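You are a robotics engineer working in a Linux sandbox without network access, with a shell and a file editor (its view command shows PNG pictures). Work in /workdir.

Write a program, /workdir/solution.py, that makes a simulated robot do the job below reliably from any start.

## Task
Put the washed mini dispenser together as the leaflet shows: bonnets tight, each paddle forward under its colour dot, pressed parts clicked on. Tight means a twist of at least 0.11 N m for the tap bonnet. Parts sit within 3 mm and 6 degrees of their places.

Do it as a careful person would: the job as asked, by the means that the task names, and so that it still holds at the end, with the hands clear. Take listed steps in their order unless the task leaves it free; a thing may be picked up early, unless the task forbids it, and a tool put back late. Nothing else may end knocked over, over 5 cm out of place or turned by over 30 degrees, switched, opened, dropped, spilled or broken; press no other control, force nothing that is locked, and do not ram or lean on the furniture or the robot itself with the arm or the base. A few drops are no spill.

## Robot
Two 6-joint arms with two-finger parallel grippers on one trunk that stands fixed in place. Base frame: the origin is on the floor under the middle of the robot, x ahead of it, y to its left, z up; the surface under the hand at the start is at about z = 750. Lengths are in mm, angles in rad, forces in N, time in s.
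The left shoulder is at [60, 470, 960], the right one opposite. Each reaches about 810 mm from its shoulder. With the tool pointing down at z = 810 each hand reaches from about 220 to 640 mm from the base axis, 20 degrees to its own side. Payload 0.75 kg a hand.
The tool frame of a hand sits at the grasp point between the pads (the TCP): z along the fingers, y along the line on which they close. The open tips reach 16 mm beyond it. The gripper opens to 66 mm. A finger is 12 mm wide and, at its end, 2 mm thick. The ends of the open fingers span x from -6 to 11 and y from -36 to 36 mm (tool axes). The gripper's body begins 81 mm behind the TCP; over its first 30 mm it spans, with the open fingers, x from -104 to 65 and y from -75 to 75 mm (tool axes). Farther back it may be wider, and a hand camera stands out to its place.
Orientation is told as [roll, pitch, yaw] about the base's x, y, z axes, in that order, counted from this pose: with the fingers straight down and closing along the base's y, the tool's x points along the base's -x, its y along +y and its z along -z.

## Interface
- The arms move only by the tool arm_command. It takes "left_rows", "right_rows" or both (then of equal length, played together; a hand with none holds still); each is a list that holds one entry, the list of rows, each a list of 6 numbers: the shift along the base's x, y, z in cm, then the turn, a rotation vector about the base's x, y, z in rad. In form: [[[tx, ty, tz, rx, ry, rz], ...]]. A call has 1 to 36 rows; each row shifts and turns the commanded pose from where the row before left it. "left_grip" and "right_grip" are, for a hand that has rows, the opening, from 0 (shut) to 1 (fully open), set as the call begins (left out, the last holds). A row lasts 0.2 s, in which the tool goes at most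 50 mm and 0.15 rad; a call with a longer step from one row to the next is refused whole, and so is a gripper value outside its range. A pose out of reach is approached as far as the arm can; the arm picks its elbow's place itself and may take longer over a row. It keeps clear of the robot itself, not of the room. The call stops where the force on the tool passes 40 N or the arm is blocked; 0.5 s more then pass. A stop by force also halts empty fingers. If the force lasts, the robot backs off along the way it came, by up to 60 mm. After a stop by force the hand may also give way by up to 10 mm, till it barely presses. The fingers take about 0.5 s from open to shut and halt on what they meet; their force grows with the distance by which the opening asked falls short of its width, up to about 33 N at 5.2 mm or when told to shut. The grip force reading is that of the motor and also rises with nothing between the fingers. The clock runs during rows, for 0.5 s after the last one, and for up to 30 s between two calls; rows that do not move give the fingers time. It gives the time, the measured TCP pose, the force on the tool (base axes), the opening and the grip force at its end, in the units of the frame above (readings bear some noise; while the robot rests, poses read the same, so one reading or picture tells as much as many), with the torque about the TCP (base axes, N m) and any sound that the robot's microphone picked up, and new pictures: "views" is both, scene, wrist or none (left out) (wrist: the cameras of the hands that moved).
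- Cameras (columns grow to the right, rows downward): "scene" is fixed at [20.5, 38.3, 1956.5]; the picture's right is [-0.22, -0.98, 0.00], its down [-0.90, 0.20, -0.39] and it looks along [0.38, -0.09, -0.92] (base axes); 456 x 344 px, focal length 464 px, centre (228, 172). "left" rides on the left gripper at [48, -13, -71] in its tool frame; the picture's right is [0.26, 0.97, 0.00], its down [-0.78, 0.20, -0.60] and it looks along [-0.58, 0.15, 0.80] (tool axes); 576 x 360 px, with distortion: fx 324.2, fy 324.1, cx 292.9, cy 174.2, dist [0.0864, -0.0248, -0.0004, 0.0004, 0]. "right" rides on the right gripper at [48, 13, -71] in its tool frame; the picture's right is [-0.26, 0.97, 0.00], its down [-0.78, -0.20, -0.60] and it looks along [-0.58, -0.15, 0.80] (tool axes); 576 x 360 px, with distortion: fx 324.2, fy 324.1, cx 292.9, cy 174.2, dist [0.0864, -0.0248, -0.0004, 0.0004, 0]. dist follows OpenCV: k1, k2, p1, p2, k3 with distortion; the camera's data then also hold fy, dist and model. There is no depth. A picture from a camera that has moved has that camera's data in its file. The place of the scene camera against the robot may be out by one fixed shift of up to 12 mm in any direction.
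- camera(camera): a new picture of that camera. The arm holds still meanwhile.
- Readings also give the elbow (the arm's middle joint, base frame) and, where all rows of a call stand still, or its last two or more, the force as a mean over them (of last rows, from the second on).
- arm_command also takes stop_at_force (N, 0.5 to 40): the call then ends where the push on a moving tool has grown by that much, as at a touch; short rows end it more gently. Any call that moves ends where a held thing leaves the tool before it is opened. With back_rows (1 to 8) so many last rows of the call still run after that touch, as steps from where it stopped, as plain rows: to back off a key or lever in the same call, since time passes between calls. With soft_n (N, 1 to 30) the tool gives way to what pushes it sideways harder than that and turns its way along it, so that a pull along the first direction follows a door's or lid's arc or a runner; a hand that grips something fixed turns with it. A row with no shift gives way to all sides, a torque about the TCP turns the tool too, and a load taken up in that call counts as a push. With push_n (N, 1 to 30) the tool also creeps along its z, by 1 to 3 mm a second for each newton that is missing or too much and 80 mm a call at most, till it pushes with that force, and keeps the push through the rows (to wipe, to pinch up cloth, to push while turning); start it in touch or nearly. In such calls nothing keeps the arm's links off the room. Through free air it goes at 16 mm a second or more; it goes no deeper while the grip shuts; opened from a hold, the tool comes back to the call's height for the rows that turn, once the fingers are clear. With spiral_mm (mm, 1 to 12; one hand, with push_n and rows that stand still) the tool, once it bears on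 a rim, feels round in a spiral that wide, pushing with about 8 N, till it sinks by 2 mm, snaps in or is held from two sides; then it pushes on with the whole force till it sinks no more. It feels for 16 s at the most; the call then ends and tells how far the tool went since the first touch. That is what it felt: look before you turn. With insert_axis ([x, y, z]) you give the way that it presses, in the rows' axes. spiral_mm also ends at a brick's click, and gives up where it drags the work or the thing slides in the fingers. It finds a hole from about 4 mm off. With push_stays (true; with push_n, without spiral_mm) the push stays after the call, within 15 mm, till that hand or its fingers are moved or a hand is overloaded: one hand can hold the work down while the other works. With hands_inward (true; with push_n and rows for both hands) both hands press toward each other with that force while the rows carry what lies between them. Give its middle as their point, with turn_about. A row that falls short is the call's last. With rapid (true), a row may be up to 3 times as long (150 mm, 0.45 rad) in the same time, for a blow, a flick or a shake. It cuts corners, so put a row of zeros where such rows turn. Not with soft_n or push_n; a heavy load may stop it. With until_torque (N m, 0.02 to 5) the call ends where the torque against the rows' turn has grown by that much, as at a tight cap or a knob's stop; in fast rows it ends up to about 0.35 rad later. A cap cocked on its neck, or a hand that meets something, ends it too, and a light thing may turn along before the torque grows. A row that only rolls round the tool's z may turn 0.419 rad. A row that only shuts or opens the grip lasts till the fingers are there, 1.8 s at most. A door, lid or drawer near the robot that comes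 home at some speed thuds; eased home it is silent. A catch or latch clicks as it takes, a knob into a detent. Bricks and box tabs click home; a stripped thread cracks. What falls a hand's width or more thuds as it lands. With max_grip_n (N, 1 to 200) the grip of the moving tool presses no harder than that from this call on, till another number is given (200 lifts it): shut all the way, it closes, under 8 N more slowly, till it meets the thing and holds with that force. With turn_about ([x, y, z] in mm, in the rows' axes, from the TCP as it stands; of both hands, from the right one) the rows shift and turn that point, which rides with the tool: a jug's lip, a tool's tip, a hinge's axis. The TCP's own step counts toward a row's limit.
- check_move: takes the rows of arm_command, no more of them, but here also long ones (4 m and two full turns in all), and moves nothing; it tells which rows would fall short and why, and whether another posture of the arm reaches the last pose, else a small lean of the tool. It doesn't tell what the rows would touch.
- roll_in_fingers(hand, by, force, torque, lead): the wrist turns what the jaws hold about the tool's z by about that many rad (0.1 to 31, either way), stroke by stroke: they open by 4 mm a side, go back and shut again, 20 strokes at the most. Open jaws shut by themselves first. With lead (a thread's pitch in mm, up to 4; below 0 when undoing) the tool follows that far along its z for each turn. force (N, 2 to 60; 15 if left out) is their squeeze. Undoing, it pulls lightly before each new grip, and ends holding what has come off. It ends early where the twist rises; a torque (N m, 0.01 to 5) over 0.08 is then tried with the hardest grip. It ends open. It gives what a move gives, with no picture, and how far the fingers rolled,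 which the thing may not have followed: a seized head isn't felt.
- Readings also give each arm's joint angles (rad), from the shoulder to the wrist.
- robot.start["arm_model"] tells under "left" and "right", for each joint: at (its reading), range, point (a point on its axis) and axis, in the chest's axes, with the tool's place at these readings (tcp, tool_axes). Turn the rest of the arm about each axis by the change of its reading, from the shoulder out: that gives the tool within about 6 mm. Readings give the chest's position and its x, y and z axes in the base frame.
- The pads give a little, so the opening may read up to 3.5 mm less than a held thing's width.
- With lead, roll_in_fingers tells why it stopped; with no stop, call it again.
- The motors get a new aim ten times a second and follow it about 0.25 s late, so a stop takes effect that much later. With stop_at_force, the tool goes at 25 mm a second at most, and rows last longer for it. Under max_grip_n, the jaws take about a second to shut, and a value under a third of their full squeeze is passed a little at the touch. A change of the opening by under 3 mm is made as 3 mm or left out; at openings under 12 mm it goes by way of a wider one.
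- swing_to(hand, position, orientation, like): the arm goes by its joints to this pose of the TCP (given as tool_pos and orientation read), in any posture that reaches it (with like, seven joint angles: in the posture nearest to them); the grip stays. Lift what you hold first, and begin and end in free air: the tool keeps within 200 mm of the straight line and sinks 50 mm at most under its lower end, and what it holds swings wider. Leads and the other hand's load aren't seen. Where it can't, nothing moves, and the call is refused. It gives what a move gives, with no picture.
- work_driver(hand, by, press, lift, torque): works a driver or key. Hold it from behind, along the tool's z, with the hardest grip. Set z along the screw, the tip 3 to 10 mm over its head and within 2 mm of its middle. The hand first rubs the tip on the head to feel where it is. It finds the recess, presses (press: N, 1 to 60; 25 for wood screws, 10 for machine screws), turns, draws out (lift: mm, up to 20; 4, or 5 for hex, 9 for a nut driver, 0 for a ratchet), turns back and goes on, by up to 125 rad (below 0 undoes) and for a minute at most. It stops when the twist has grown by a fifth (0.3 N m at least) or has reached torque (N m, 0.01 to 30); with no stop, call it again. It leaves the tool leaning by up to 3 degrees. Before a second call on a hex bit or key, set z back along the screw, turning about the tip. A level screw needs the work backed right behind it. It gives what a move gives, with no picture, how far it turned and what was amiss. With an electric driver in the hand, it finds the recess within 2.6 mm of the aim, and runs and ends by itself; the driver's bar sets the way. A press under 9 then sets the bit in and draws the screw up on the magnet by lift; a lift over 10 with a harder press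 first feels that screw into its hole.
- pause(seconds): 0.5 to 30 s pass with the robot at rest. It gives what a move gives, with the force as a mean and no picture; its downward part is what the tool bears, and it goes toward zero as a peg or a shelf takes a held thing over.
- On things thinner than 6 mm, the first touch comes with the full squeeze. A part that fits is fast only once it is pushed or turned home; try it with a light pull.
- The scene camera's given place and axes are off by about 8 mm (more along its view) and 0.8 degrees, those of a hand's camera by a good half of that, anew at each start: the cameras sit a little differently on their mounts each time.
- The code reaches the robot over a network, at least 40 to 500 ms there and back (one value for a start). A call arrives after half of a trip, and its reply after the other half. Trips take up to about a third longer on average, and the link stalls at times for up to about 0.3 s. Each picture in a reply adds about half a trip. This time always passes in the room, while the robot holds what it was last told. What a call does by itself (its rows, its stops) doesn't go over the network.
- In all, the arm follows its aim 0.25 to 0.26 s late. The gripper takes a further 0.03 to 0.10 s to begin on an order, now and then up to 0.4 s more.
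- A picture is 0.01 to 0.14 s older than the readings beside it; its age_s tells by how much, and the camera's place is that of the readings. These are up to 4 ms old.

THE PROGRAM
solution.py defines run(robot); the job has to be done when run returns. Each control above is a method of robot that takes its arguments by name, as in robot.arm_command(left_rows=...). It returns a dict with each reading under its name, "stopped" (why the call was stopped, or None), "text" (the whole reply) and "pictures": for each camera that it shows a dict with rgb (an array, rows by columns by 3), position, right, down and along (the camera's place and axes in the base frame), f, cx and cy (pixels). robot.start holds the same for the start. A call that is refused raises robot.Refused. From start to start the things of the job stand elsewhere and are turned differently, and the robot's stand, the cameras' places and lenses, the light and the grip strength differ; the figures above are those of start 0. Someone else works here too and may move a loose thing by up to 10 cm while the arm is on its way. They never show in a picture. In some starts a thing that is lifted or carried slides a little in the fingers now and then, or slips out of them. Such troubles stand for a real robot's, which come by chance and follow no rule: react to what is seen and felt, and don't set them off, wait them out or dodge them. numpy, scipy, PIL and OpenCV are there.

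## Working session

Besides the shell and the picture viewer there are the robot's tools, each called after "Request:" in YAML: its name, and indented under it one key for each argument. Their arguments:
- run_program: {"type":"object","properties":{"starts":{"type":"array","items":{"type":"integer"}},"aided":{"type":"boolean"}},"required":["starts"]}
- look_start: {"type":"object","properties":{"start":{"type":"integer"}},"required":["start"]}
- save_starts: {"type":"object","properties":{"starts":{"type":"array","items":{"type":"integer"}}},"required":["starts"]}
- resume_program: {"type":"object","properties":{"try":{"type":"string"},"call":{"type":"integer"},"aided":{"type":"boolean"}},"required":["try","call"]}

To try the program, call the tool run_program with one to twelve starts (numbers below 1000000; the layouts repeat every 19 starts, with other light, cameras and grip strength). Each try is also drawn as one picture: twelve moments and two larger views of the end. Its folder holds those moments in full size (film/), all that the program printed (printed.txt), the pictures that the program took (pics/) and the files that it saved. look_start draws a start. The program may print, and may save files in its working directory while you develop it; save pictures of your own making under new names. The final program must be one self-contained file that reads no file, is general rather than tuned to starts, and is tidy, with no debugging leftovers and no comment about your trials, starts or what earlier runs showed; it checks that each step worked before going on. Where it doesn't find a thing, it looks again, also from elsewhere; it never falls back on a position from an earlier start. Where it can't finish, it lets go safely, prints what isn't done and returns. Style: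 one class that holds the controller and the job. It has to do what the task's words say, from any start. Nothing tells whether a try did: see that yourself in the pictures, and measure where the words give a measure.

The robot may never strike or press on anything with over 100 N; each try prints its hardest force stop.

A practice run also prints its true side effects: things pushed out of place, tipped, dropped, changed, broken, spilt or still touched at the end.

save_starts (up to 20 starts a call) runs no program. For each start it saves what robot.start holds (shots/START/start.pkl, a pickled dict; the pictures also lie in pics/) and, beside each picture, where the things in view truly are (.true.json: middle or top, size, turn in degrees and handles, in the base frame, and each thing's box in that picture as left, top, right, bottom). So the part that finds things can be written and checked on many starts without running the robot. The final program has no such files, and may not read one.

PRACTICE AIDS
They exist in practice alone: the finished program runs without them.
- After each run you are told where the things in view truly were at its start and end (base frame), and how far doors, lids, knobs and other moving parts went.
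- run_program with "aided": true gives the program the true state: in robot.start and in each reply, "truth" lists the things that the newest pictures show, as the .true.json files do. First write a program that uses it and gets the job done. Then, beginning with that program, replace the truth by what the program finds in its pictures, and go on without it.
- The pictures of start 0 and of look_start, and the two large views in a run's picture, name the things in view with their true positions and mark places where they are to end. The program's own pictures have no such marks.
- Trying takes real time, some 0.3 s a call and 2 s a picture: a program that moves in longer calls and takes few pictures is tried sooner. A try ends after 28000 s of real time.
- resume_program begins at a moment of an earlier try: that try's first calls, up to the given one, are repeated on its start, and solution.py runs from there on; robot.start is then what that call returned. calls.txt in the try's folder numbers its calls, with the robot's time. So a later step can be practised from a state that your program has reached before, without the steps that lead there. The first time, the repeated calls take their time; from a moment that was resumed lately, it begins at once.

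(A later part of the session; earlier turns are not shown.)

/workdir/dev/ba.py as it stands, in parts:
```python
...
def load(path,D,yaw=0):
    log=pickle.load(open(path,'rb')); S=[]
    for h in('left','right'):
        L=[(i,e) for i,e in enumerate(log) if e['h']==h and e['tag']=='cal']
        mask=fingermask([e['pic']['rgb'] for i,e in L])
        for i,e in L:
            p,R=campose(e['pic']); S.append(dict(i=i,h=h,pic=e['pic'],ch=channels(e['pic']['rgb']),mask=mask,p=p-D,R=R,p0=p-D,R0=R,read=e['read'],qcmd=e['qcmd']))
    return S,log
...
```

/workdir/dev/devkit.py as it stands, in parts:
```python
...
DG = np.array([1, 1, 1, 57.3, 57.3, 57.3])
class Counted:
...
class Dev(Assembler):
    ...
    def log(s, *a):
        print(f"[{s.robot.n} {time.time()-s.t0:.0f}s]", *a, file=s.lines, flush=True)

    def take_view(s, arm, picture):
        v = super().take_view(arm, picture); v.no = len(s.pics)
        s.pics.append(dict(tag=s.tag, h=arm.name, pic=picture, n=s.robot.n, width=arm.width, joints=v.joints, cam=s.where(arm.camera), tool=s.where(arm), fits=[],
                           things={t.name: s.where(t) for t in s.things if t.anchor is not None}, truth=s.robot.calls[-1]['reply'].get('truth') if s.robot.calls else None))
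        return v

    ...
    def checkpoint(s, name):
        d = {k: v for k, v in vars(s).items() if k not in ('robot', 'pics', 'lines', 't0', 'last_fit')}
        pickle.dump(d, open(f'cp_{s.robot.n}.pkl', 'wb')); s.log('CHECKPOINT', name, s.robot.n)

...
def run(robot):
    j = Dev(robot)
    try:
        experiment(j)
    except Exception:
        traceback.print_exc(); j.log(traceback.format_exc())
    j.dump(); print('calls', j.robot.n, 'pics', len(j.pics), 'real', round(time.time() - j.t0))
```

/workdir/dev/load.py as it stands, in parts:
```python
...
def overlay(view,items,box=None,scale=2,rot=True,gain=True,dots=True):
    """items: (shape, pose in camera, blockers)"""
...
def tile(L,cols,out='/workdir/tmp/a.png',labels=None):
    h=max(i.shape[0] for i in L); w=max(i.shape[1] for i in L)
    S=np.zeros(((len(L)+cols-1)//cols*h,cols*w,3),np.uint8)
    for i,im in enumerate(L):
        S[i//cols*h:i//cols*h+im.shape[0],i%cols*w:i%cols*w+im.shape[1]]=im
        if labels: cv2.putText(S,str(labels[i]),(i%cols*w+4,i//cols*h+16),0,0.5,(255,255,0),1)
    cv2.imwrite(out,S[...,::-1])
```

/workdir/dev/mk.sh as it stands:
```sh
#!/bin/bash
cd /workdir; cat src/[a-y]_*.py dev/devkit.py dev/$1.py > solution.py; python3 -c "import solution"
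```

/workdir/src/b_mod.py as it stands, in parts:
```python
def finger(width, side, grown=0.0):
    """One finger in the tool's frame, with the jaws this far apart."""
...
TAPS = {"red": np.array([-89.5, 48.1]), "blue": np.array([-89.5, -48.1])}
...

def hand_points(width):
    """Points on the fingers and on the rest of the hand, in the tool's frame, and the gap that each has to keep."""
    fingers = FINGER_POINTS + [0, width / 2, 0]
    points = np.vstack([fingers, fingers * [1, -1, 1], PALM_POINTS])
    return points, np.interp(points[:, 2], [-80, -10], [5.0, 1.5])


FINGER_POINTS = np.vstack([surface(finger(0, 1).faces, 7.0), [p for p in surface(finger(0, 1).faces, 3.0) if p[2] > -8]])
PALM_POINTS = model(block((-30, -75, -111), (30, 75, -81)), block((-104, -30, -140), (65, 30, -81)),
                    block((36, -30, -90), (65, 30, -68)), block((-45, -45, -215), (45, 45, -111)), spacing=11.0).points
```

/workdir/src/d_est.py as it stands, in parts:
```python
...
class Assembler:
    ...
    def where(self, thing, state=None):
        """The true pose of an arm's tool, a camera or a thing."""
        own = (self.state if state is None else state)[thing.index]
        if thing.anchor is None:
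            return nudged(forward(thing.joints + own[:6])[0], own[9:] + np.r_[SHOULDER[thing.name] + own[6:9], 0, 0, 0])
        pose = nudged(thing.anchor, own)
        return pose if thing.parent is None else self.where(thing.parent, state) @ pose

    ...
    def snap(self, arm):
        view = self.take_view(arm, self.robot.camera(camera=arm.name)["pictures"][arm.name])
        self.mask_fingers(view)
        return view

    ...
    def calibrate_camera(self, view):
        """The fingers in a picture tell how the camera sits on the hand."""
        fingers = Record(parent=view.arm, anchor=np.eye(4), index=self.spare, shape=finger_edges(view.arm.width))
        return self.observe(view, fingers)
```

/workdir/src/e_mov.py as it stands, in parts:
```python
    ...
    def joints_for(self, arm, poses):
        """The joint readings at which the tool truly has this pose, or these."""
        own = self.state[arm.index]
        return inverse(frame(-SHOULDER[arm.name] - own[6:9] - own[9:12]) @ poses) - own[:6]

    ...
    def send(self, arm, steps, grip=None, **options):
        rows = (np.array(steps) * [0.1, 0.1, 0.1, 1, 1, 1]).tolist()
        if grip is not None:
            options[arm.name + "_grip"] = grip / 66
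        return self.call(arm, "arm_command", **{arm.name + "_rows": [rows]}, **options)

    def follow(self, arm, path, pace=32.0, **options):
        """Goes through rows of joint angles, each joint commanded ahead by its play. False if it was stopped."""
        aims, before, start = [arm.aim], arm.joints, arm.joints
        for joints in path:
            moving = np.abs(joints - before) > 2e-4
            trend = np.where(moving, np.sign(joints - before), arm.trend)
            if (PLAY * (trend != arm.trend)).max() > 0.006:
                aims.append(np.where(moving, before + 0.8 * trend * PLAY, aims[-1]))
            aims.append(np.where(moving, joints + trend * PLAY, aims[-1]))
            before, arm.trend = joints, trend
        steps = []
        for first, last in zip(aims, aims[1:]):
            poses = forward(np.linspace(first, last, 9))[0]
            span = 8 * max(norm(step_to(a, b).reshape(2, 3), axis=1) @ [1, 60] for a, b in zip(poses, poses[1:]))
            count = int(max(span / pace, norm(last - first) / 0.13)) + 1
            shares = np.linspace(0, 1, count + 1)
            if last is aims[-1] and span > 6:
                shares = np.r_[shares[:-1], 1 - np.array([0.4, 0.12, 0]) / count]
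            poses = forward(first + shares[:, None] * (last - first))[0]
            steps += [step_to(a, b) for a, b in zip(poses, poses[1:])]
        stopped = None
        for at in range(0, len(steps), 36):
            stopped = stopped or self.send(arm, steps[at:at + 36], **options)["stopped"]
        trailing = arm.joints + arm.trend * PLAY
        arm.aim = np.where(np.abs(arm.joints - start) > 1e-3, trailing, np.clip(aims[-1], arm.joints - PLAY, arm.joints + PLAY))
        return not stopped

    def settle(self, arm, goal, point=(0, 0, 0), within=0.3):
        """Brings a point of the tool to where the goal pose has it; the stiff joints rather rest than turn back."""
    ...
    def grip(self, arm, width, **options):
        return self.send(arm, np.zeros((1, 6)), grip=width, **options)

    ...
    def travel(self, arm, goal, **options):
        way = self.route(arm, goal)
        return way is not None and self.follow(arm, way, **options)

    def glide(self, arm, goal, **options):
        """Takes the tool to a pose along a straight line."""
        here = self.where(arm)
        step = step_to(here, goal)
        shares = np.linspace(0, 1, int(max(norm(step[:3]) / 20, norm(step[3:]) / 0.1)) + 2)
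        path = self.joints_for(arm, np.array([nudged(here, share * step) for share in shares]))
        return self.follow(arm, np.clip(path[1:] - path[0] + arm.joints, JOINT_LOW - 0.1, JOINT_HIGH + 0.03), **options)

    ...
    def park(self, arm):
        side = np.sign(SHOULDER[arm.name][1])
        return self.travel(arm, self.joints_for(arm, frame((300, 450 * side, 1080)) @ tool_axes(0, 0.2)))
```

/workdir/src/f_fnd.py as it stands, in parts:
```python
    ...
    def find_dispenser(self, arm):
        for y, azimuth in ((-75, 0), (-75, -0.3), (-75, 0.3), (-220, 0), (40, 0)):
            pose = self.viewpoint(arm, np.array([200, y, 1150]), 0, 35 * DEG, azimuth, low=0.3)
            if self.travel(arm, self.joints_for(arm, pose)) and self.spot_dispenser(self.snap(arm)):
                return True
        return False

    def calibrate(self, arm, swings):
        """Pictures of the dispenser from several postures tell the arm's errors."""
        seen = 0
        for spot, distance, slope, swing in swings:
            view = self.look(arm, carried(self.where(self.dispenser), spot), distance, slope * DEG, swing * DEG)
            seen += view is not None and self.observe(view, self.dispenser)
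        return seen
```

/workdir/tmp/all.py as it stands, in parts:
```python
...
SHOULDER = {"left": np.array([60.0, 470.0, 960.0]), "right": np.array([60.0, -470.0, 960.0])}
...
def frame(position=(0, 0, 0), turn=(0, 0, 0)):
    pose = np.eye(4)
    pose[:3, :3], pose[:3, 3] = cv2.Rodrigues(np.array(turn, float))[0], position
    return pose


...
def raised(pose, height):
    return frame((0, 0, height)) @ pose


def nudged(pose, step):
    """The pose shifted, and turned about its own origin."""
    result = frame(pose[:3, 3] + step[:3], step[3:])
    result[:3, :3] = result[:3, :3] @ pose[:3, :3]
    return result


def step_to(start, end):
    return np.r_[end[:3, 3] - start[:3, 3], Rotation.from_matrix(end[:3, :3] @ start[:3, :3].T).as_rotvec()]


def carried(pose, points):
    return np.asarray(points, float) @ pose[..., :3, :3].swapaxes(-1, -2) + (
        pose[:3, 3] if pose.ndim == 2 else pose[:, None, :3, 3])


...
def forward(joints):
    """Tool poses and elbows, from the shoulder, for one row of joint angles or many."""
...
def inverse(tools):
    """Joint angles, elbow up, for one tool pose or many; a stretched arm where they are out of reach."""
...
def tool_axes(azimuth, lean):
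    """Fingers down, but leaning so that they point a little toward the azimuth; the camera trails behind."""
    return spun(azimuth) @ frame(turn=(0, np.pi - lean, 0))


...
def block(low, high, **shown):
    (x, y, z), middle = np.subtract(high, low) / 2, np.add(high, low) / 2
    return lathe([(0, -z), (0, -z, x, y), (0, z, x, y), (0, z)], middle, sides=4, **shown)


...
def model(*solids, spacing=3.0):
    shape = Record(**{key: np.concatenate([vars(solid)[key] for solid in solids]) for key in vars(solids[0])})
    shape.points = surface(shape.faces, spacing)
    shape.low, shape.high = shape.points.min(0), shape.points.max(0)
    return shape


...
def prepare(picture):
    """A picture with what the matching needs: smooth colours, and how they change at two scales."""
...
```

```bash
cd /workdir && cat > dev/lag.py <<'E'
exec(open('/workdir/dev/load.py').read())
def rd(r,h):
    T=frame(np.array(r[h+'_tool_pos'])-SHOULDER[h]); T[:3,:3]=Rotation.from_euler('xyz',r[h+'_orientation']).as_matrix()*[-1,1,-1]; return T
def track(L,h):
    C=rd(L['start'],h); out=[]
    for c in L['calls']:
        if c['name']=='camera': continue
        for row in c['kw'].get(h+'_rows',[[]])[0]: C=nudged(C,np.array(row)*[10,10,10,1,1,1])
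        if h+'_rows' in c['kw'] or c['name']!='arm_command': out.append((c['n'],inverse(C),inverse(rd(c['reply'],h)),c))
    return out
if __name__=='__main__':
    L=pickle.load(open(sys.argv[1],'rb')); T=track(L,sys.argv[2]); np.set_printoptions(formatter={'float':'{:6.1f}'.format})
    for a,b in zip(T,T[1:]):
        if int(sys.argv[3])<=b[0]<=int(sys.argv[4]): print(b[0],'dc',np.clip((b[1]-a[1])*1e3,-99,99),'dq',np.clip((b[2]-a[2])*1e3,-99,99),'lag',(b[1]-b[2])*1e3,np.array(b[3]['reply'][sys.argv[2]+'_contact_force']))
E
python3 dev/lag.py runs/008_start0/log.pkl right 1 70
```

```text
4 dc [ -99.0  -99.0   99.0   99.0  -99.0  -99.0] dq [ -99.0  -99.0   99.0   99.0  -99.0  -99.0] lag [  -1.9  -25.9    1.2   -6.6   -2.8   -2.3] [   6.8    8.5    4.6]
6 dc [ -99.0   99.0  -99.0   99.0   99.0  -99.0] dq [ -99.0   99.0  -99.0   99.0   99.0  -99.0] lag [   2.1    0.7   -6.3  -12.6   -5.8   -3.3] [ -12.1   -8.5   -8.2]
8 dc [  99.0  -99.0   99.0  -99.0  -99.0   99.0] dq [  99.0  -99.0   99.0  -99.0  -99.0   99.0] lag [  -3.2  -23.0   -8.9    1.9    1.1    3.2] [   4.1   11.4    1.3]
10 dc [ -99.0  -91.6  -59.5   99.0   20.3  -99.0] dq [ -99.0  -85.1  -59.8   99.0   31.1  -99.0] lag [   3.7  -29.6   -8.6  -16.5   -9.7    8.3] [   1.7    0.8   -2.9]
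12 dc [  99.0   99.0  -99.0  -99.0   99.0   99.0] dq [  99.0   99.0  -99.0  -99.0   99.0   99.0] lag [   4.6   13.0  -26.7   -9.8   15.2    7.8] [  -9.3  -11.2   -6.3]
14 dc [ -53.8   41.3  -99.0  -60.4   81.1  -66.7] dq [ -48.7   42.1  -99.0  -58.4   82.3  -57.8] lag [  -0.4   12.1  -30.4  -11.9   14.0   -1.1] [ -11.9  -12.0   -8.7]
16 dc [  44.0  -99.0   99.0  -45.3  -99.0   99.0] dq [  42.8  -99.0   99.0  -55.6  -99.0   99.0] lag [   0.8  -20.8   -9.4   -1.6    5.9    0.1] [   9.1    9.3    2.2]
17 dc [ -15.5   55.3   40.8   22.0  -58.3  -13.4] dq [ -12.0   19.6   41.1   23.3  -56.9  -12.7] lag [  -2.7   14.9   -9.7   -3.0    4.5   -0.6] [   0.9    1.4    4.1]
18 dc [   8.4    7.3   19.6  -14.8  -28.9   14.4] dq [   4.4    7.4   20.1  -16.7  -30.5    9.8] lag [   1.2   14.8  -10.2   -1.1    6.2    4.0] [   1.6    1.4    4.7]
19 dc [  -7.8    1.3    1.0   13.3   -1.1   -6.0] dq [  -2.6    0.7    3.9   10.1   -3.6   -0.7] lag [  -4.0   15.4  -13.1    2.2    8.7   -1.3] [  -1.3    0.9    2.5]
20 dc [   6.9   -0.0    0.0   -9.5   -1.4    6.2] dq [   1.1    1.0    0.7   -5.7    0.1    3.2] lag [   1.8   14.4  -13.8   -1.6    7.2    1.7] [  -0.5   -1.5    1.4]
21 dc [  -6.4    0.6  -22.0    9.1   13.1   -8.4] dq [   0.4    2.3   -6.8    3.7    6.9   -1.2] lag [  -4.9   12.7  -28.9    3.8   13.4   -5.4] [  -7.8   -7.4   -3.0]
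22 dc [  -0.8    0.0   -0.9   -6.3    0.8   -1.3] dq [  -3.7    0.9   -6.4   -4.4    6.6   -5.5] lag [  -2.1   11.7  -23.5    1.8    7.6   -1.3] [  -5.9   -8.1   -2.8]
23 dc [   8.9   -0.5   22.5    9.9  -13.8   10.3] dq [   7.2   -0.3   12.9    5.9  -14.0   10.1] lag [  -0.4   11.6  -13.9    5.9    7.7   -1.0] [   2.6    2.4    4.4]
24 dc [ -10.2    0.8  -27.3   -7.9   19.6  -11.1] dq [ -10.7    0.6   -7.6    3.4    7.5  -15.2] lag [   0.1   11.8  -33.6   -5.5   19.9    3.1] [  -6.1   -5.9   -3.6]
25 dc [  12.0    0.1   -1.9   -4.6    3.3   13.9] dq [   9.5   -0.8   -8.3  -11.1   11.4   13.4] lag [   2.6   12.8  -27.2    0.9   11.8    3.6] [  -6.2   -8.4   -3.0]
26 dc [  -8.9   -0.6   26.5   11.4  -19.6   -8.8] dq [  -0.7    1.2   12.3    6.8  -18.0   -2.1] lag [  -5.6   10.9  -13.0    5.5   10.2   -3.2] [   0.7    2.4    4.1]
27 dc [  -2.6    4.3   28.9   -8.8  -35.0    8.0] dq [  -5.5   -0.4   29.9    0.4  -34.4    0.4] lag [  -2.7   15.6  -14.0   -3.7    9.6    4.3] [   1.0    1.9    3.6]
28 dc [   8.8  -42.5  -70.3    0.0   71.3  -12.9] dq [   5.0   -0.9  -63.4   -2.1   73.9   -2.0] lag [   1.2  -25.9  -20.9   -1.6    6.9   -6.6] [  -0.3    0.0   -5.9]
29 dc [  99.0   99.0   99.0  -39.8  -99.0  -99.0] dq [  99.0   99.0   99.0  -36.7  -99.0  -99.0] lag [   2.6   12.5  -10.1   -4.6    2.6    5.6] [   0.5    1.6    3.7]
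30 dc [   3.9   43.4  -23.2  -20.4  -36.6   27.3] dq [   7.9   41.7   -2.9  -26.9  -42.3   32.9] lag [  -1.4   14.2  -30.5    1.9    8.3   -0.0] [  -3.8   -8.2    1.0]
31 dc [  -9.9   18.5   21.6    6.8  -16.6    1.9] dq [  -9.5   16.4    8.5   16.2  -18.9   -4.8] lag [  -1.7   16.3  -17.4   -7.5   10.5    6.7] [   0.1    2.7    2.1]
32 dc [  10.6    5.6  -23.7  -18.3   -1.0    2.2] dq [   3.8    5.9   -9.1  -13.7   -1.5    2.2] lag [   5.1   16.0  -32.0  -12.1   11.0    6.6] [  -4.3   -8.7    2.1]
33 dc [   1.4   -0.1   -0.0    7.0   17.6    1.8] dq [   3.0   -0.2    0.1   -0.1   14.3    3.4] lag [   3.5   16.1  -32.1   -5.0   14.3    5.0] [  -5.2   -8.3    2.0]
34 dc [  -7.4    0.1   -0.0    0.7  -16.9   -6.5] dq [  -2.9    3.3   -3.7    3.1  -15.1   -2.8] lag [  -1.0   12.9  -28.4   -7.4   12.5    1.3] [  -4.2   -5.0    2.5]
35 dc [   7.9   -0.1    0.0   -9.2   22.8    9.3] dq [   4.4    0.3   -0.5  -13.2   10.3   11.9] lag [   2.4   12.5  -27.8   -3.4   25.1   -1.2] [   0.3   -0.7    1.4]
36 dc [  -7.5   -0.0   -0.0   12.2    3.6   -8.4] dq [   0.5   -0.1   -0.4    2.1   14.0   -3.9] lag [  -5.5   12.6  -27.5    6.7   14.7   -5.7] [  -2.8   -5.3    2.1]
37 dc [  -2.2    0.1   -0.0    5.4  -19.8   -0.3] dq [  -5.6   -0.0    1.1   13.4  -17.6   -3.4] lag [  -2.2   12.7  -28.6   -1.3   12.5   -2.7] [  -2.8   -4.6    2.2]
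38 dc [   8.7   -0.0   -0.3  -12.0   16.3    5.8] dq [   2.3    0.2   -1.4   -6.4   12.3   -0.4] lag [   4.2   12.4  -27.5   -6.9   16.4    3.5] [  -1.4   -3.5    1.1]
39 dc [   0.7    0.1   -0.0   -0.4  -14.3    1.7] dq [   3.1    0.1    0.6   -3.7  -10.0    5.7] lag [   1.8   12.4  -28.1   -3.6   12.2   -0.5] [  -1.3   -3.3    1.8]
40 dc [  -9.0   19.2   33.4   -5.1  -36.9    4.3] dq [  -4.2   13.9   26.0   -0.2  -37.3   -6.1] lag [  -2.9   17.7  -20.8   -8.5   12.5    9.9] [   1.0    1.7    3.8]
41 dc [   7.1  -66.5  -44.3   13.9   60.2  -12.0] dq [   3.4  -22.8  -34.4    4.3   58.8    0.6] lag [   0.7  -25.9  -30.6    1.1   13.9   -2.7] [  -0.9   -1.0   -5.4]
42 dc [ -99.0  -99.0   99.0   99.0   99.0  -99.0] dq [ -99.0  -99.0   99.0   99.0   99.0  -99.0] lag [  -2.3   -2.8  -12.6   -3.3    8.5    0.3] [   6.4    4.8   -3.2]
43 dc [  -4.4   99.0   26.3  -12.5  -82.2   -6.5] dq [  -6.8   75.5   24.5   -4.4  -74.6  -14.6] lag [   0.0   21.7  -10.9  -11.4    0.9    8.4] [   0.6    1.1    3.5]
44 dc [   8.3   10.3   12.4   -2.2  -30.0   13.8] dq [   2.0    9.4    9.5   -5.3  -24.9    6.5] lag [   6.3   22.5   -8.0   -8.2   -4.2   15.7] [   1.4    0.2    4.4]
45 dc [   0.4    3.6    3.5    9.3   -8.1    1.3] dq [   0.7    1.8    8.3    6.7  -12.8    6.0] lag [   6.0   24.3  -12.8   -5.6    0.5   11.0] [   2.4    0.7    3.6]
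46 dc [  -6.0    1.9  -22.3   -8.9   13.4  -10.8] dq [  -1.0    5.9  -10.9   -4.9   11.4   -4.4] lag [   1.0   20.3  -24.2   -9.6    2.4    4.6] [  -7.8   -4.0    0.5]
47 dc [   5.9   -0.0   -0.0    7.7    2.6   -0.4] dq [   4.7    1.4   -3.1   -2.4    2.1    5.3] lag [   2.2   18.8  -21.2    0.4    3.0   -1.1] [  -7.3   -4.2    0.9]
48 dc [  -9.6   -0.4   21.0    3.5    0.3   -4.3] dq [  -9.5   -0.5   10.3   10.9    0.4  -10.6] lag [   2.1   18.9  -10.5   -7.0    2.9    5.2] [   2.1    3.0    3.4]
49 dc [  10.7    0.3    0.1  -11.9  -24.3    9.2] dq [   5.8    1.1    0.5   -7.7  -14.4    3.3] lag [   7.0   18.1  -10.9  -11.3   -7.0   11.1] [  -2.0   -0.8    3.2]
50 dc [  -6.1  -41.9   -0.4    6.8   11.7    1.6] dq [  -1.8  -15.0    1.0    2.0   -1.4    6.0] lag [   2.7   -8.8  -12.2   -6.4    6.1    6.7] [   5.4    4.7   -3.7]
51 dc [   7.2   42.4    0.0   -6.7    3.2  -10.7] dq [   0.5    6.7    0.6   -4.3    3.4  -10.7] lag [   9.4   26.8  -12.8   -8.8    5.9    6.7] [   1.9    0.6    3.8]
52 dc [   0.8    2.2  -18.9    9.2    2.1   11.5] dq [   3.3    4.4    0.1    5.6    1.3    4.7] lag [   7.0   24.5  -31.8   -5.2    6.6   13.5] [  -5.8   -5.3    1.3]
53 dc [  -8.2   25.3   27.4   -8.6  -49.0    2.0] dq [  -4.9   27.8    4.0   -4.6  -39.9    2.8] lag [   3.6   22.1   -8.4   -9.2   -2.5   12.7] [   2.6    1.1    4.2]
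54 dc [   8.3  -82.6  -34.5    8.5   76.8   -8.1] dq [   5.1  -49.3  -16.2    5.6   65.7   -4.1] lag [   6.8  -11.3  -26.7   -6.3    8.6    8.7] [  -0.3   -1.1   -7.3]
55 dc [  69.3   99.0  -99.0   32.7   99.0  -99.0] dq [  72.5   99.0  -99.0   33.1   99.0  -99.0] lag [   3.6   16.9  -42.1   -6.7   11.4    0.0] [ -12.1   -9.6   -5.1]
56 dc [   0.0  -99.0   99.0    7.9  -99.0   -6.1] dq [  -0.8  -67.9   99.0   11.9  -98.3   -9.1] lag [   4.4  -33.4  -14.1  -10.7    1.6    3.0] [  18.2   12.6    6.2]
57 dc [   0.8  -22.8   55.0  -15.7  -46.2    7.1] dq [   0.1  -21.7   52.7  -13.3  -43.4   -0.0] lag [   5.2  -34.5  -11.8  -13.1   -1.2   10.1] [  16.8   13.3    5.8]
58 dc [   0.8   -0.2    3.5    9.6   -4.4    1.5] dq [   0.2  -10.6   22.7   10.6  -17.0    0.1] lag [   5.8  -24.1  -30.9  -14.1   11.4   11.5] [  16.8   11.4    5.5]
59 dc [   0.3   41.4  -27.3  -11.6   15.2   -0.7] dq [   0.2    2.2  -17.4   -9.3    8.0    1.0] lag [   5.8   15.0  -40.8  -16.4   18.6    9.8] [ -12.9  -10.8   -7.5]
60 dc [   0.3    6.8    0.9    8.4    2.6    0.2] dq [   0.2    2.9   -6.5    0.8    4.5    0.3] lag [   5.9   18.9  -33.4   -8.8   16.7    9.7] [  -1.4    0.2    2.2]
61 dc [  -0.0    3.6   25.8    1.8  -11.7   -6.0] dq [   0.4    4.0   26.2    5.1  -13.8   -4.2] lag [   5.5   18.5  -33.8  -12.0   18.8    7.9] [   3.9    2.7    4.5]
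62 dc [  -6.1    3.3  -42.6   -8.7   24.3    8.5] dq [  -0.8   11.9  -40.7   -7.5   29.3    7.4] lag [   0.2    9.9  -35.7  -13.2   13.8    9.0] [ -14.6  -11.0   -7.0]
63 dc [   6.3  -42.4   29.3    9.7  -19.7   -8.4] dq [   2.0   -3.3   19.5    5.8  -19.1   -1.4] lag [   4.5  -29.2  -26.0   -9.4   13.2    2.0] [  17.0   12.6    5.9]
64 dc [  -7.6   -7.0   -0.7   -7.3   13.4   -2.6] dq [  -4.1   -8.2    7.9   -1.7    6.7   -6.2] lag [   1.0  -28.1  -34.6  -15.0   19.9    5.6] [   5.1    4.8   -1.2]
65 dc [   8.6    3.2  -29.3    5.7  -12.9   10.2] dq [   2.7    1.6  -25.8    3.5   -3.8    1.4] lag [   6.9  -26.6  -38.1  -12.9   10.8   14.4] [   2.2    0.0   -2.9]
66 dc [   0.0  -18.1   99.0   -8.7  -53.5    0.7] dq [   2.2  -14.6   92.9   -8.4  -55.2    8.0] lag [   4.7  -30.0  -24.2  -13.2   12.5    7.1] [  16.1   11.5    5.8]
67 dc [  -8.6   65.3  -99.0   11.5   99.0  -10.4] dq [  -4.7   17.5  -99.0    6.2   95.7   -6.3] lag [   0.8   17.8  -49.0   -8.0   21.4    3.0] [ -15.8  -10.5   -8.5]
68 dc [  30.0  -47.9   99.0  -38.6   99.0  -99.0] dq [  21.9   -7.6   80.4  -31.6   99.0  -99.0] lag [   9.0  -22.5  -28.5  -15.0   18.2   -0.7] [  16.0   11.1    4.3]
70 dc [  99.0   99.0  -99.0  -99.0   65.7   99.0] dq [  99.0   99.0  -99.0  -99.0   64.9   99.0] lag [   4.8  -20.5  -35.5   -7.2   19.0    6.7] [  11.3   10.2    3.6]
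```

View /workdir/tmp/b.png

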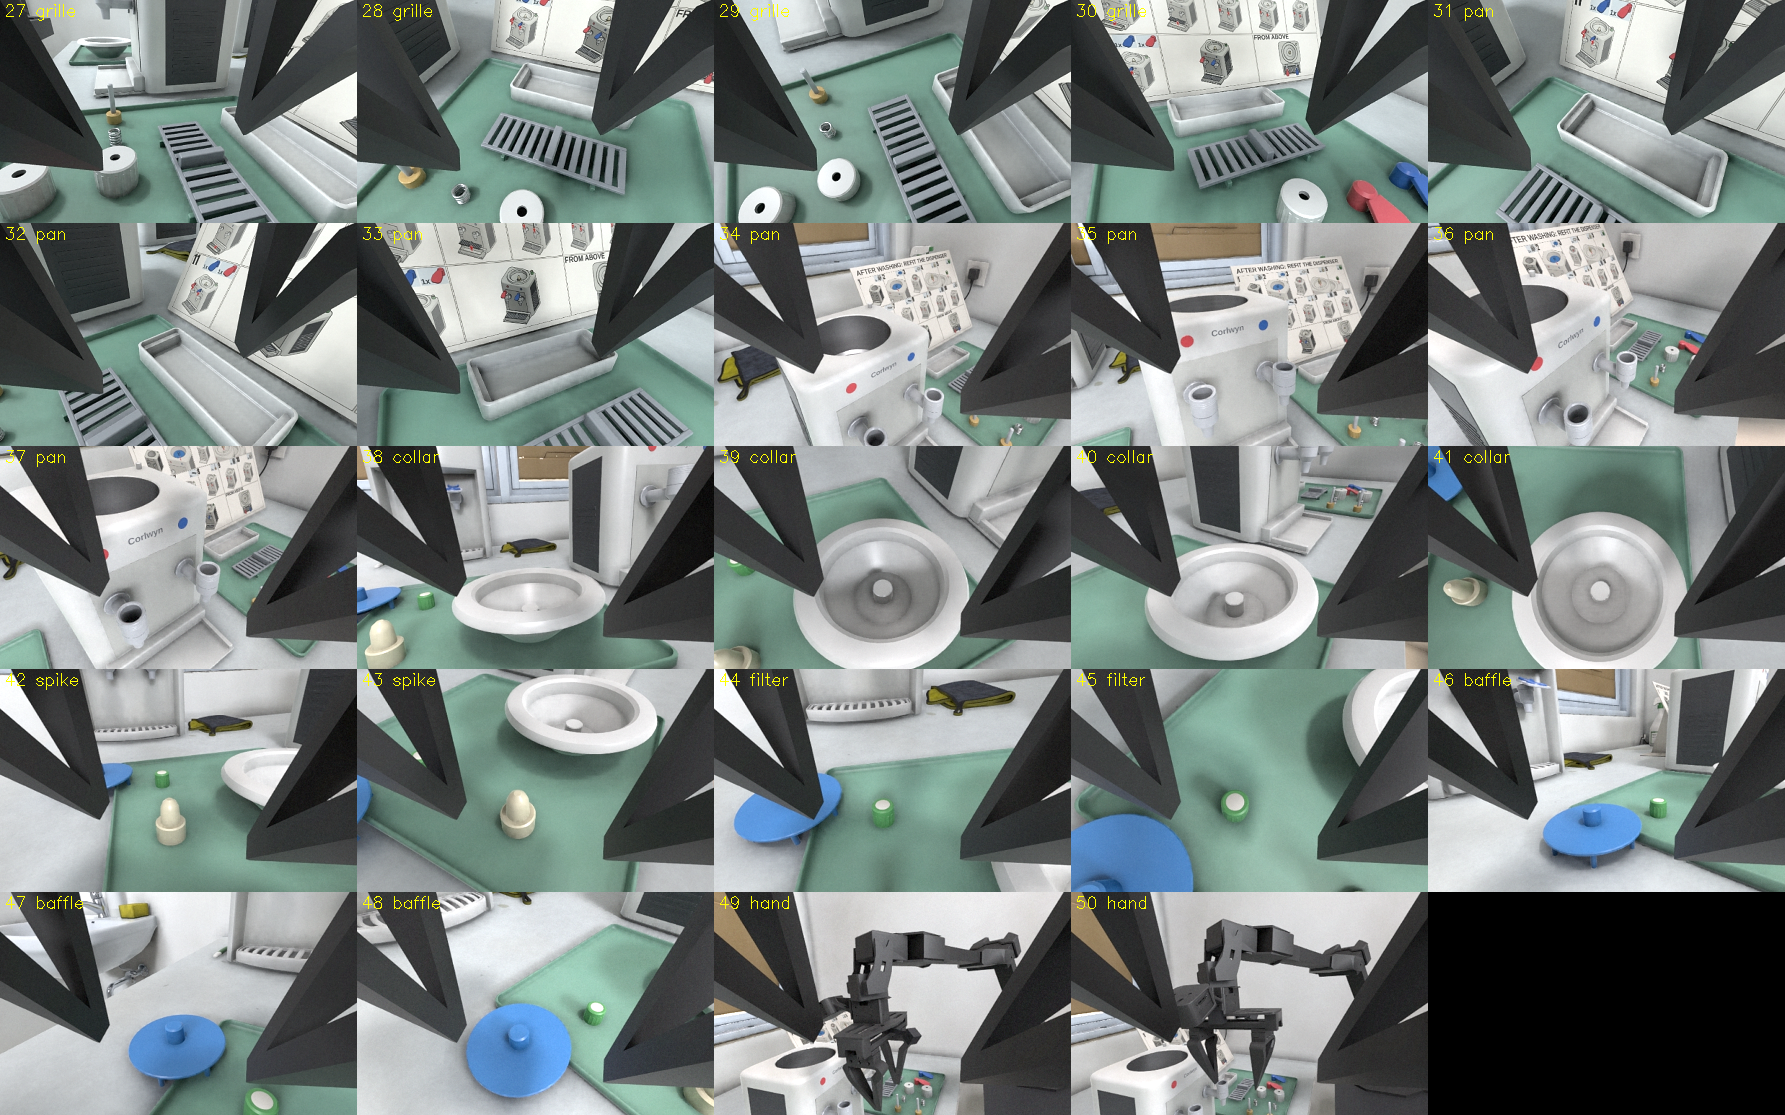

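```bash
cd /workdir && cat > dev/m4.py <<'E'
exec(open('/workdir/dev/load.py').read())
L=pickle.load(open('/workdir/runs/008_start0/log.pkl','rb')); P=L['pics']
import lag
T=lag.track(L,'right'); ims=[]
own=np.radians([-0.65,-0.38,-0.24,-2.72,-0.99,-2.27])
hand=model(block((-30, -75, -111), (30, 75, -81)), block((-104, -30, -140), (65, 30, -81)),block((36, -30, -90), (65, 30, -68)), block((-45, -45, -215), (45, 45, -111)),finger(66,1),finger(66,-1))
for i in(49,50):
    p=P[i]; v=prepare(p['pic']); q=[t for t in T if t[0]<=p['n']][-1][2]
    tool=frame(SHOULDER['right']+[-0.62,0.03,-8.41])@forward(q+own)[0]
    ims.append(overlay(v,[(hand,inv(p['cam'])@tool,())],(200,0,430,310),3.5))
tile(ims,2)
E
python3 dev/m4.py
```

```text
(no output)
```

View /workdir/tmp/a.png

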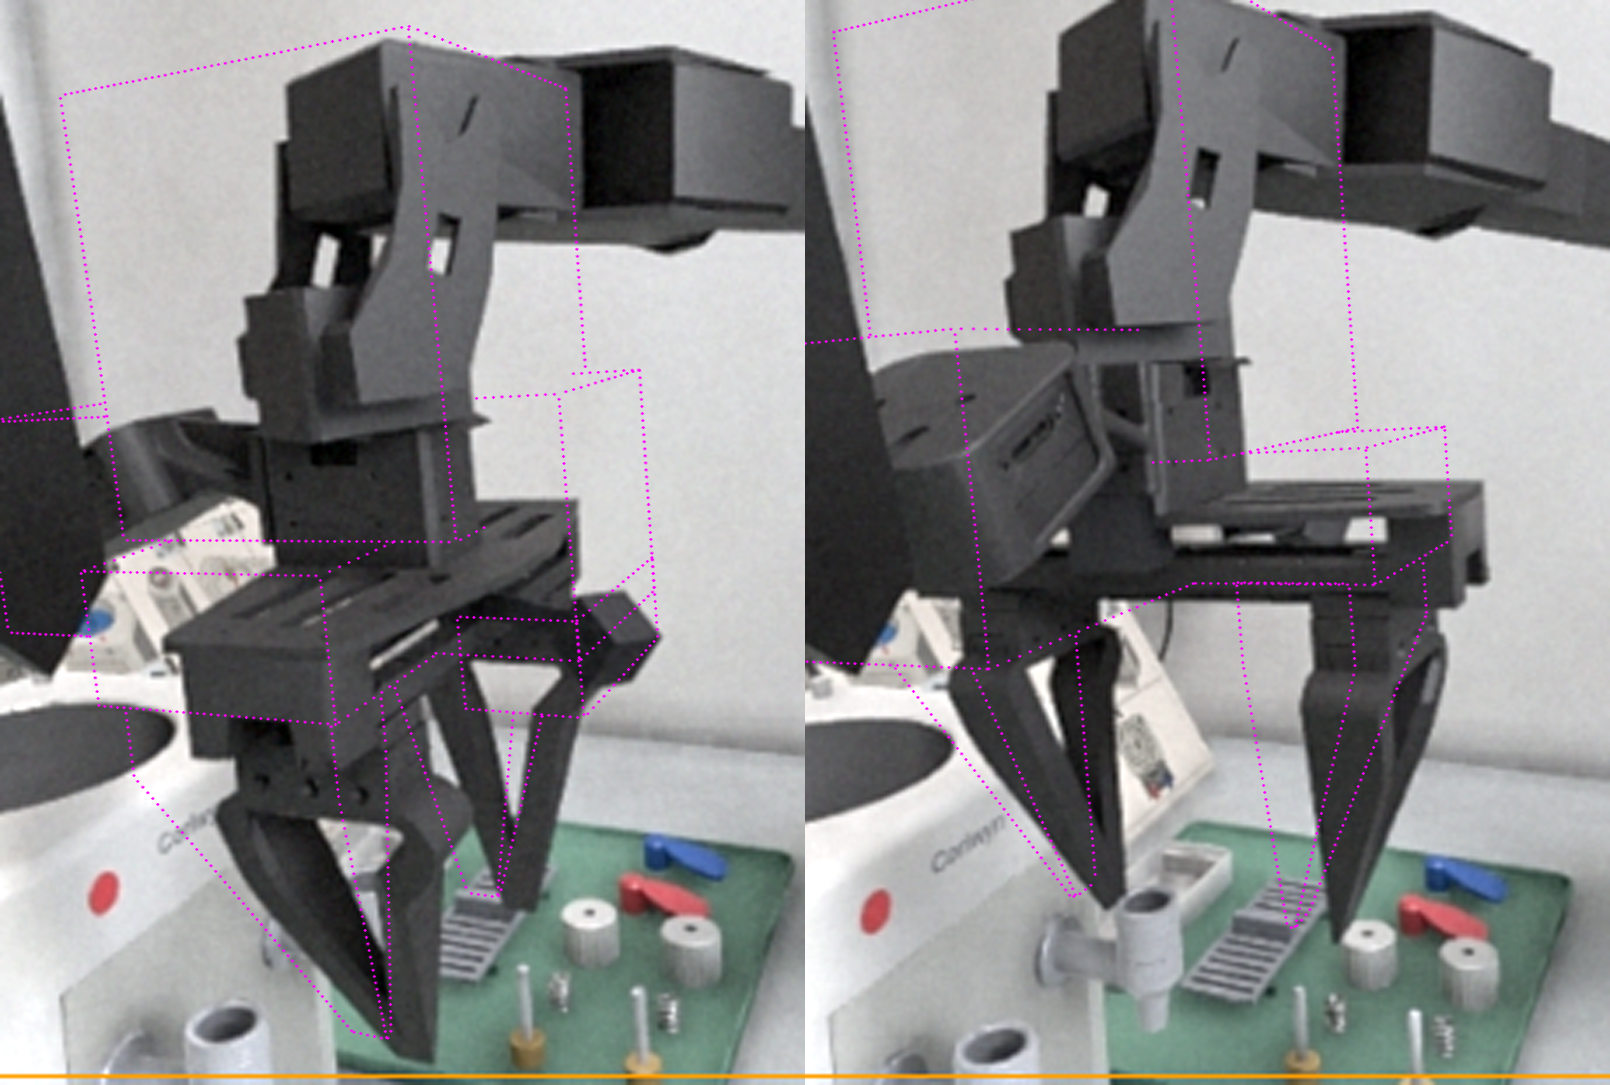

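```bash
cd /workdir && python3 - <<'E'
s=open('src/b_mod.py').read()
a=s.index('PALM_POINTS =')
s=s[:a]+'''PALM_POINTS = model(block((-20, -75, -108), (28, 75, -81)), block((-104, -25, -140), (-20, 25, -84)),
                    block((-35, -28, -215), (25, 28, -108)), spacing=10.0).points
CAMERA_POINTS = model(block((-8, -8, -17), (8, 8, 0)), spacing=6.0).points
'''
s=s.replace('def hand_points(width):','def hand_points(width, camera):').replace('PALM_POINTS])\n    return points','PALM_POINTS, carried(camera, CAMERA_POINTS)])\n    return points').replace('[5.0, 1.5]','[4.0, 1.5]')
open('src/b_mod.py','w').write(s)
s=open('src/e_mov.py').read()
s=s.replace('hand_points(width)','hand_points(width, nudged(arm.camera.anchor, self.state[arm.camera.index]))')
s=s.replace("        stopped = None\n","        steps, stopped = steps + [np.zeros(6)] * rest, None\n").replace("pace=32.0, **options","pace=32.0, rest=3, **options")
open('src/e_mov.py','w').write(s)
s=open('dev/devkit.py').read()
s=s.replace('''    j = Dev(robot)
''','''    if globals().get('RESUME'):
        j = Dev.__new__(Dev); j.pics = []; j.t0 = time.time(); j.lines = open('dev.txt', 'w'); j.robot = Counted(robot)
        vars(j).update(pickle.load(open('/workdir/runs/' + RESUME + '.pkl', 'rb'))); j.robot.n = int(RESUME.split('_')[-1])
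    else:
        j = Dev(robot)
''')
open('dev/devkit.py','w').write(s)
E
cat > dev/x2.py <<'E'
def experiment(j):
    R, L = j.right, j.left
    for arm in (R, L): j.calibrate_camera(j.take_view(arm, j.reply['pictures'][arm.name]))
    j.park(L); j.find_dispenser(R)
    j.calibrate(R, [((-30, 0, 200), 290, 45, -10), ((-70, 0, 170), 220, 30, -45), ((-70, 0, 170), 220, 45, 15), ((-70, 0, 150), 230, 60, -30)])
    j.checkpoint('cal')
    D = j.where(j.dispenser)
    for spot, az, lean in (((-130, -48, 215), 0.2, 0.2), ((-170, -200, 90), 0.3, 0), ((40, 0, 290), 0.7, 0.5), ((-170, -30, 40), 0.6, 0.3)):
        goal = frame(carried(D, spot)) @ tool_axes(az, lean)
        ok = j.travel(R, j.joints_for(R, raised(goal, 30))); j.log('travel', ok, step_to(j.where(R), raised(goal, 30)) * DG)
        for h in (12, 3):
            j.glide(R, raised(goal, h)); j.log(' glide', step_to(j.where(R), raised(goal, h)) * DG)
        n = j.robot.n; ok = j.settle(R, raised(goal, 2)); j.log(' settle', ok, j.robot.n - n, step_to(j.where(R), raised(goal, 2)) * DG)
        j.glide(R, raised(goal, -10)); j.log(' down', step_to(j.where(R), raised(goal, -10)) * DG)
        j.glide(R, raised(goal, 10)); j.log(' up', step_to(j.where(R), raised(goal, 10)) * DG)
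    j.grip(R, 0)
    def tip(): return carried(j.where(R), [[-1, 0, 15.7], [8.8, 0, 15.7]])
    def show(tag): j.log(tag, 'tip', tip()[np.argmin(tip()[:, 2])], 'F', np.array(j.reply['right_contact_force']), 'T', np.array(j.reply['right_torque']), j.reply['stopped'])
    for lean in (0.0, 0.6):
        goal = frame(carried(D, (-170, -30, 22))) @ tool_axes(0.8, lean)
        j.glide(R, raised(goal, 25)); j.glide(R, raised(goal, 8)); j.glide(R, goal); show('above')
        for k in range(7):
            j.send(R, [[0, 0, -3, 0, 0, 0]] * 2 + [[0] * 6] * 3); show('step')
        j.send(R, [[0, 0, 14, 0, 0, 0]] * 3 + [[0] * 6] * 3); show('back'); R.aim = R.joints.copy()
        j.glide(R, raised(goal, 8)); j.glide(R, raised(goal, -4)); show('above')
        j.send(R, [[0] * 6] * 15, push_n=20, **({})); show('push'); j.log(j.reply['text'][:400])
        j.send(R, [[0] * 6] * 3); show('after')
        j.send(R, [[0, 0, 5, 0, 0, 0]] * 2 + [[0] * 6] * 3); show('up10')
        j.send(R, [[0, 0, 5, 0, 0, 0]] * 2 + [[0] * 6] * 3); show('up20')
        j.send(R, [[0, 0, 10, 0, 0, 0]] * 3 + [[0] * 6] * 3); show('up50'); R.aim = R.joints.copy()
    j.grip(R, 50)
    goal = frame(carried(D, (*TAPS['blue'], 152))) @ tool_axes(0.1, 0.45)
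    j.log(j.travel(R, j.joints_for(R, frame((-30, 0, 35)) @ goal)))
    j.glide(R, frame((-10, 0, 12)) @ goal); j.glide(R, goal); j.settle(R, goal, within=1)
    j.grip(R, 0); j.log('width', R.width); j.checkpoint('tap')
    for k in range(6):
        j.send(R, [[-4, 0, 0, 0, 0, 0]] * 3 + [[0] * 6] * 3); show('pull')
    j.snap(R)
    j.grip(R, 66)
E
dev/mk.sh x2
```

```text
(no output)
```

Request:
run_program:
  starts: [0]
  aided: true

```text
start 0: the program ran to its end; ended at 225 s after 115 calls; force stops 8, the hardest at 47 N; side effects: mini is still touched; picture: runs/009_start0/film.png
truly, at the start (base frame, mm): mini dispenser middle [501.0, -90.0, 870.0], turned -90.0 degrees; bottle collar middle [400.0, 160.0, 778.0], turned -90.0 degrees; tap plunger middle [343.0, -273.0, 780.0], turned -90.0 degrees; tap spring middle [343.0, -323.0, 763.0], turned -90.0 degrees; tap plunger middle [405.0, -273.0, 780.0], turned -90.0 degrees; tap spring middle [405.0, -323.0, 763.0], turned -90.0 degrees; drip pan middle [563.0, -385.0, 766.0], turned -90.0 degrees; drip grille middle [477.0, -385.0, 769.0], turned -90.0 degrees; tank baffle middle [534.0, 372.0, 770.0], turned 73.0 degrees; bottle spike middle [395.0, 295.0, 773.0], turned -90.0 degrees; air filter middle [505.0, 285.0, 764.0], turned -90.0 degrees; tap bonnet middle [343.0, -379.0, 767.0], turned -90.0 degrees; red paddle middle [375.0, -437.0, 764.0], turned -90.0 degrees; tap bonnet middle [405.0, -379.0, 767.0], turned -90.0 degrees; blue paddle middle [375.0, -497.0, 764.0], turned -90.0 degrees; parts tray middle [455.0, 205.0, 756.0], turned -90.0 degrees
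truly, at the end (base frame, mm): mini dispenser middle [441.0, -85.0, 870.0], turned -102.0 degrees; bottle collar middle [400.0, 160.0, 778.0], turned -90.0 degrees; tap plunger middle [405.0, -273.0, 780.0], turned -90.0 degrees; tap spring middle [405.0, -323.0, 763.0], turned -90.0 degrees; drip pan middle [563.0, -385.0, 766.0], turned -90.0 degrees; drip grille middle [477.0, -385.0, 769.0], turned -90.0 degrees; tank baffle middle [534.0, 372.0, 770.0], turned 73.0 degrees; bottle spike middle [395.0, 295.0, 773.0], turned -90.0 degrees; air filter middle [505.0, 285.0, 764.0], turned -90.0 degrees; tap bonnet middle [343.0, -379.0, 767.0], turned -90.0 degrees; red paddle middle [375.0, -437.0, 764.0], turned -90.0 degrees; tap bonnet middle [405.0, -379.0, 767.0], turned -90.0 degrees; blue paddle middle [375.0, -497.0, 764.0], turned -90.0 degrees; parts tray middle [455.0, -385.0, 756.0], turned -90.0 degrees; parts tray middle [455.0, 205.0, 756.0], turned -90.0 degrees
truly, parts that move: blue cold water paddle turns from 0 (shut) to 20 (open) degrees: -0 at the start, -0 to -0 on the way, -0 at the end
calls 115 pics 8 real 229
```

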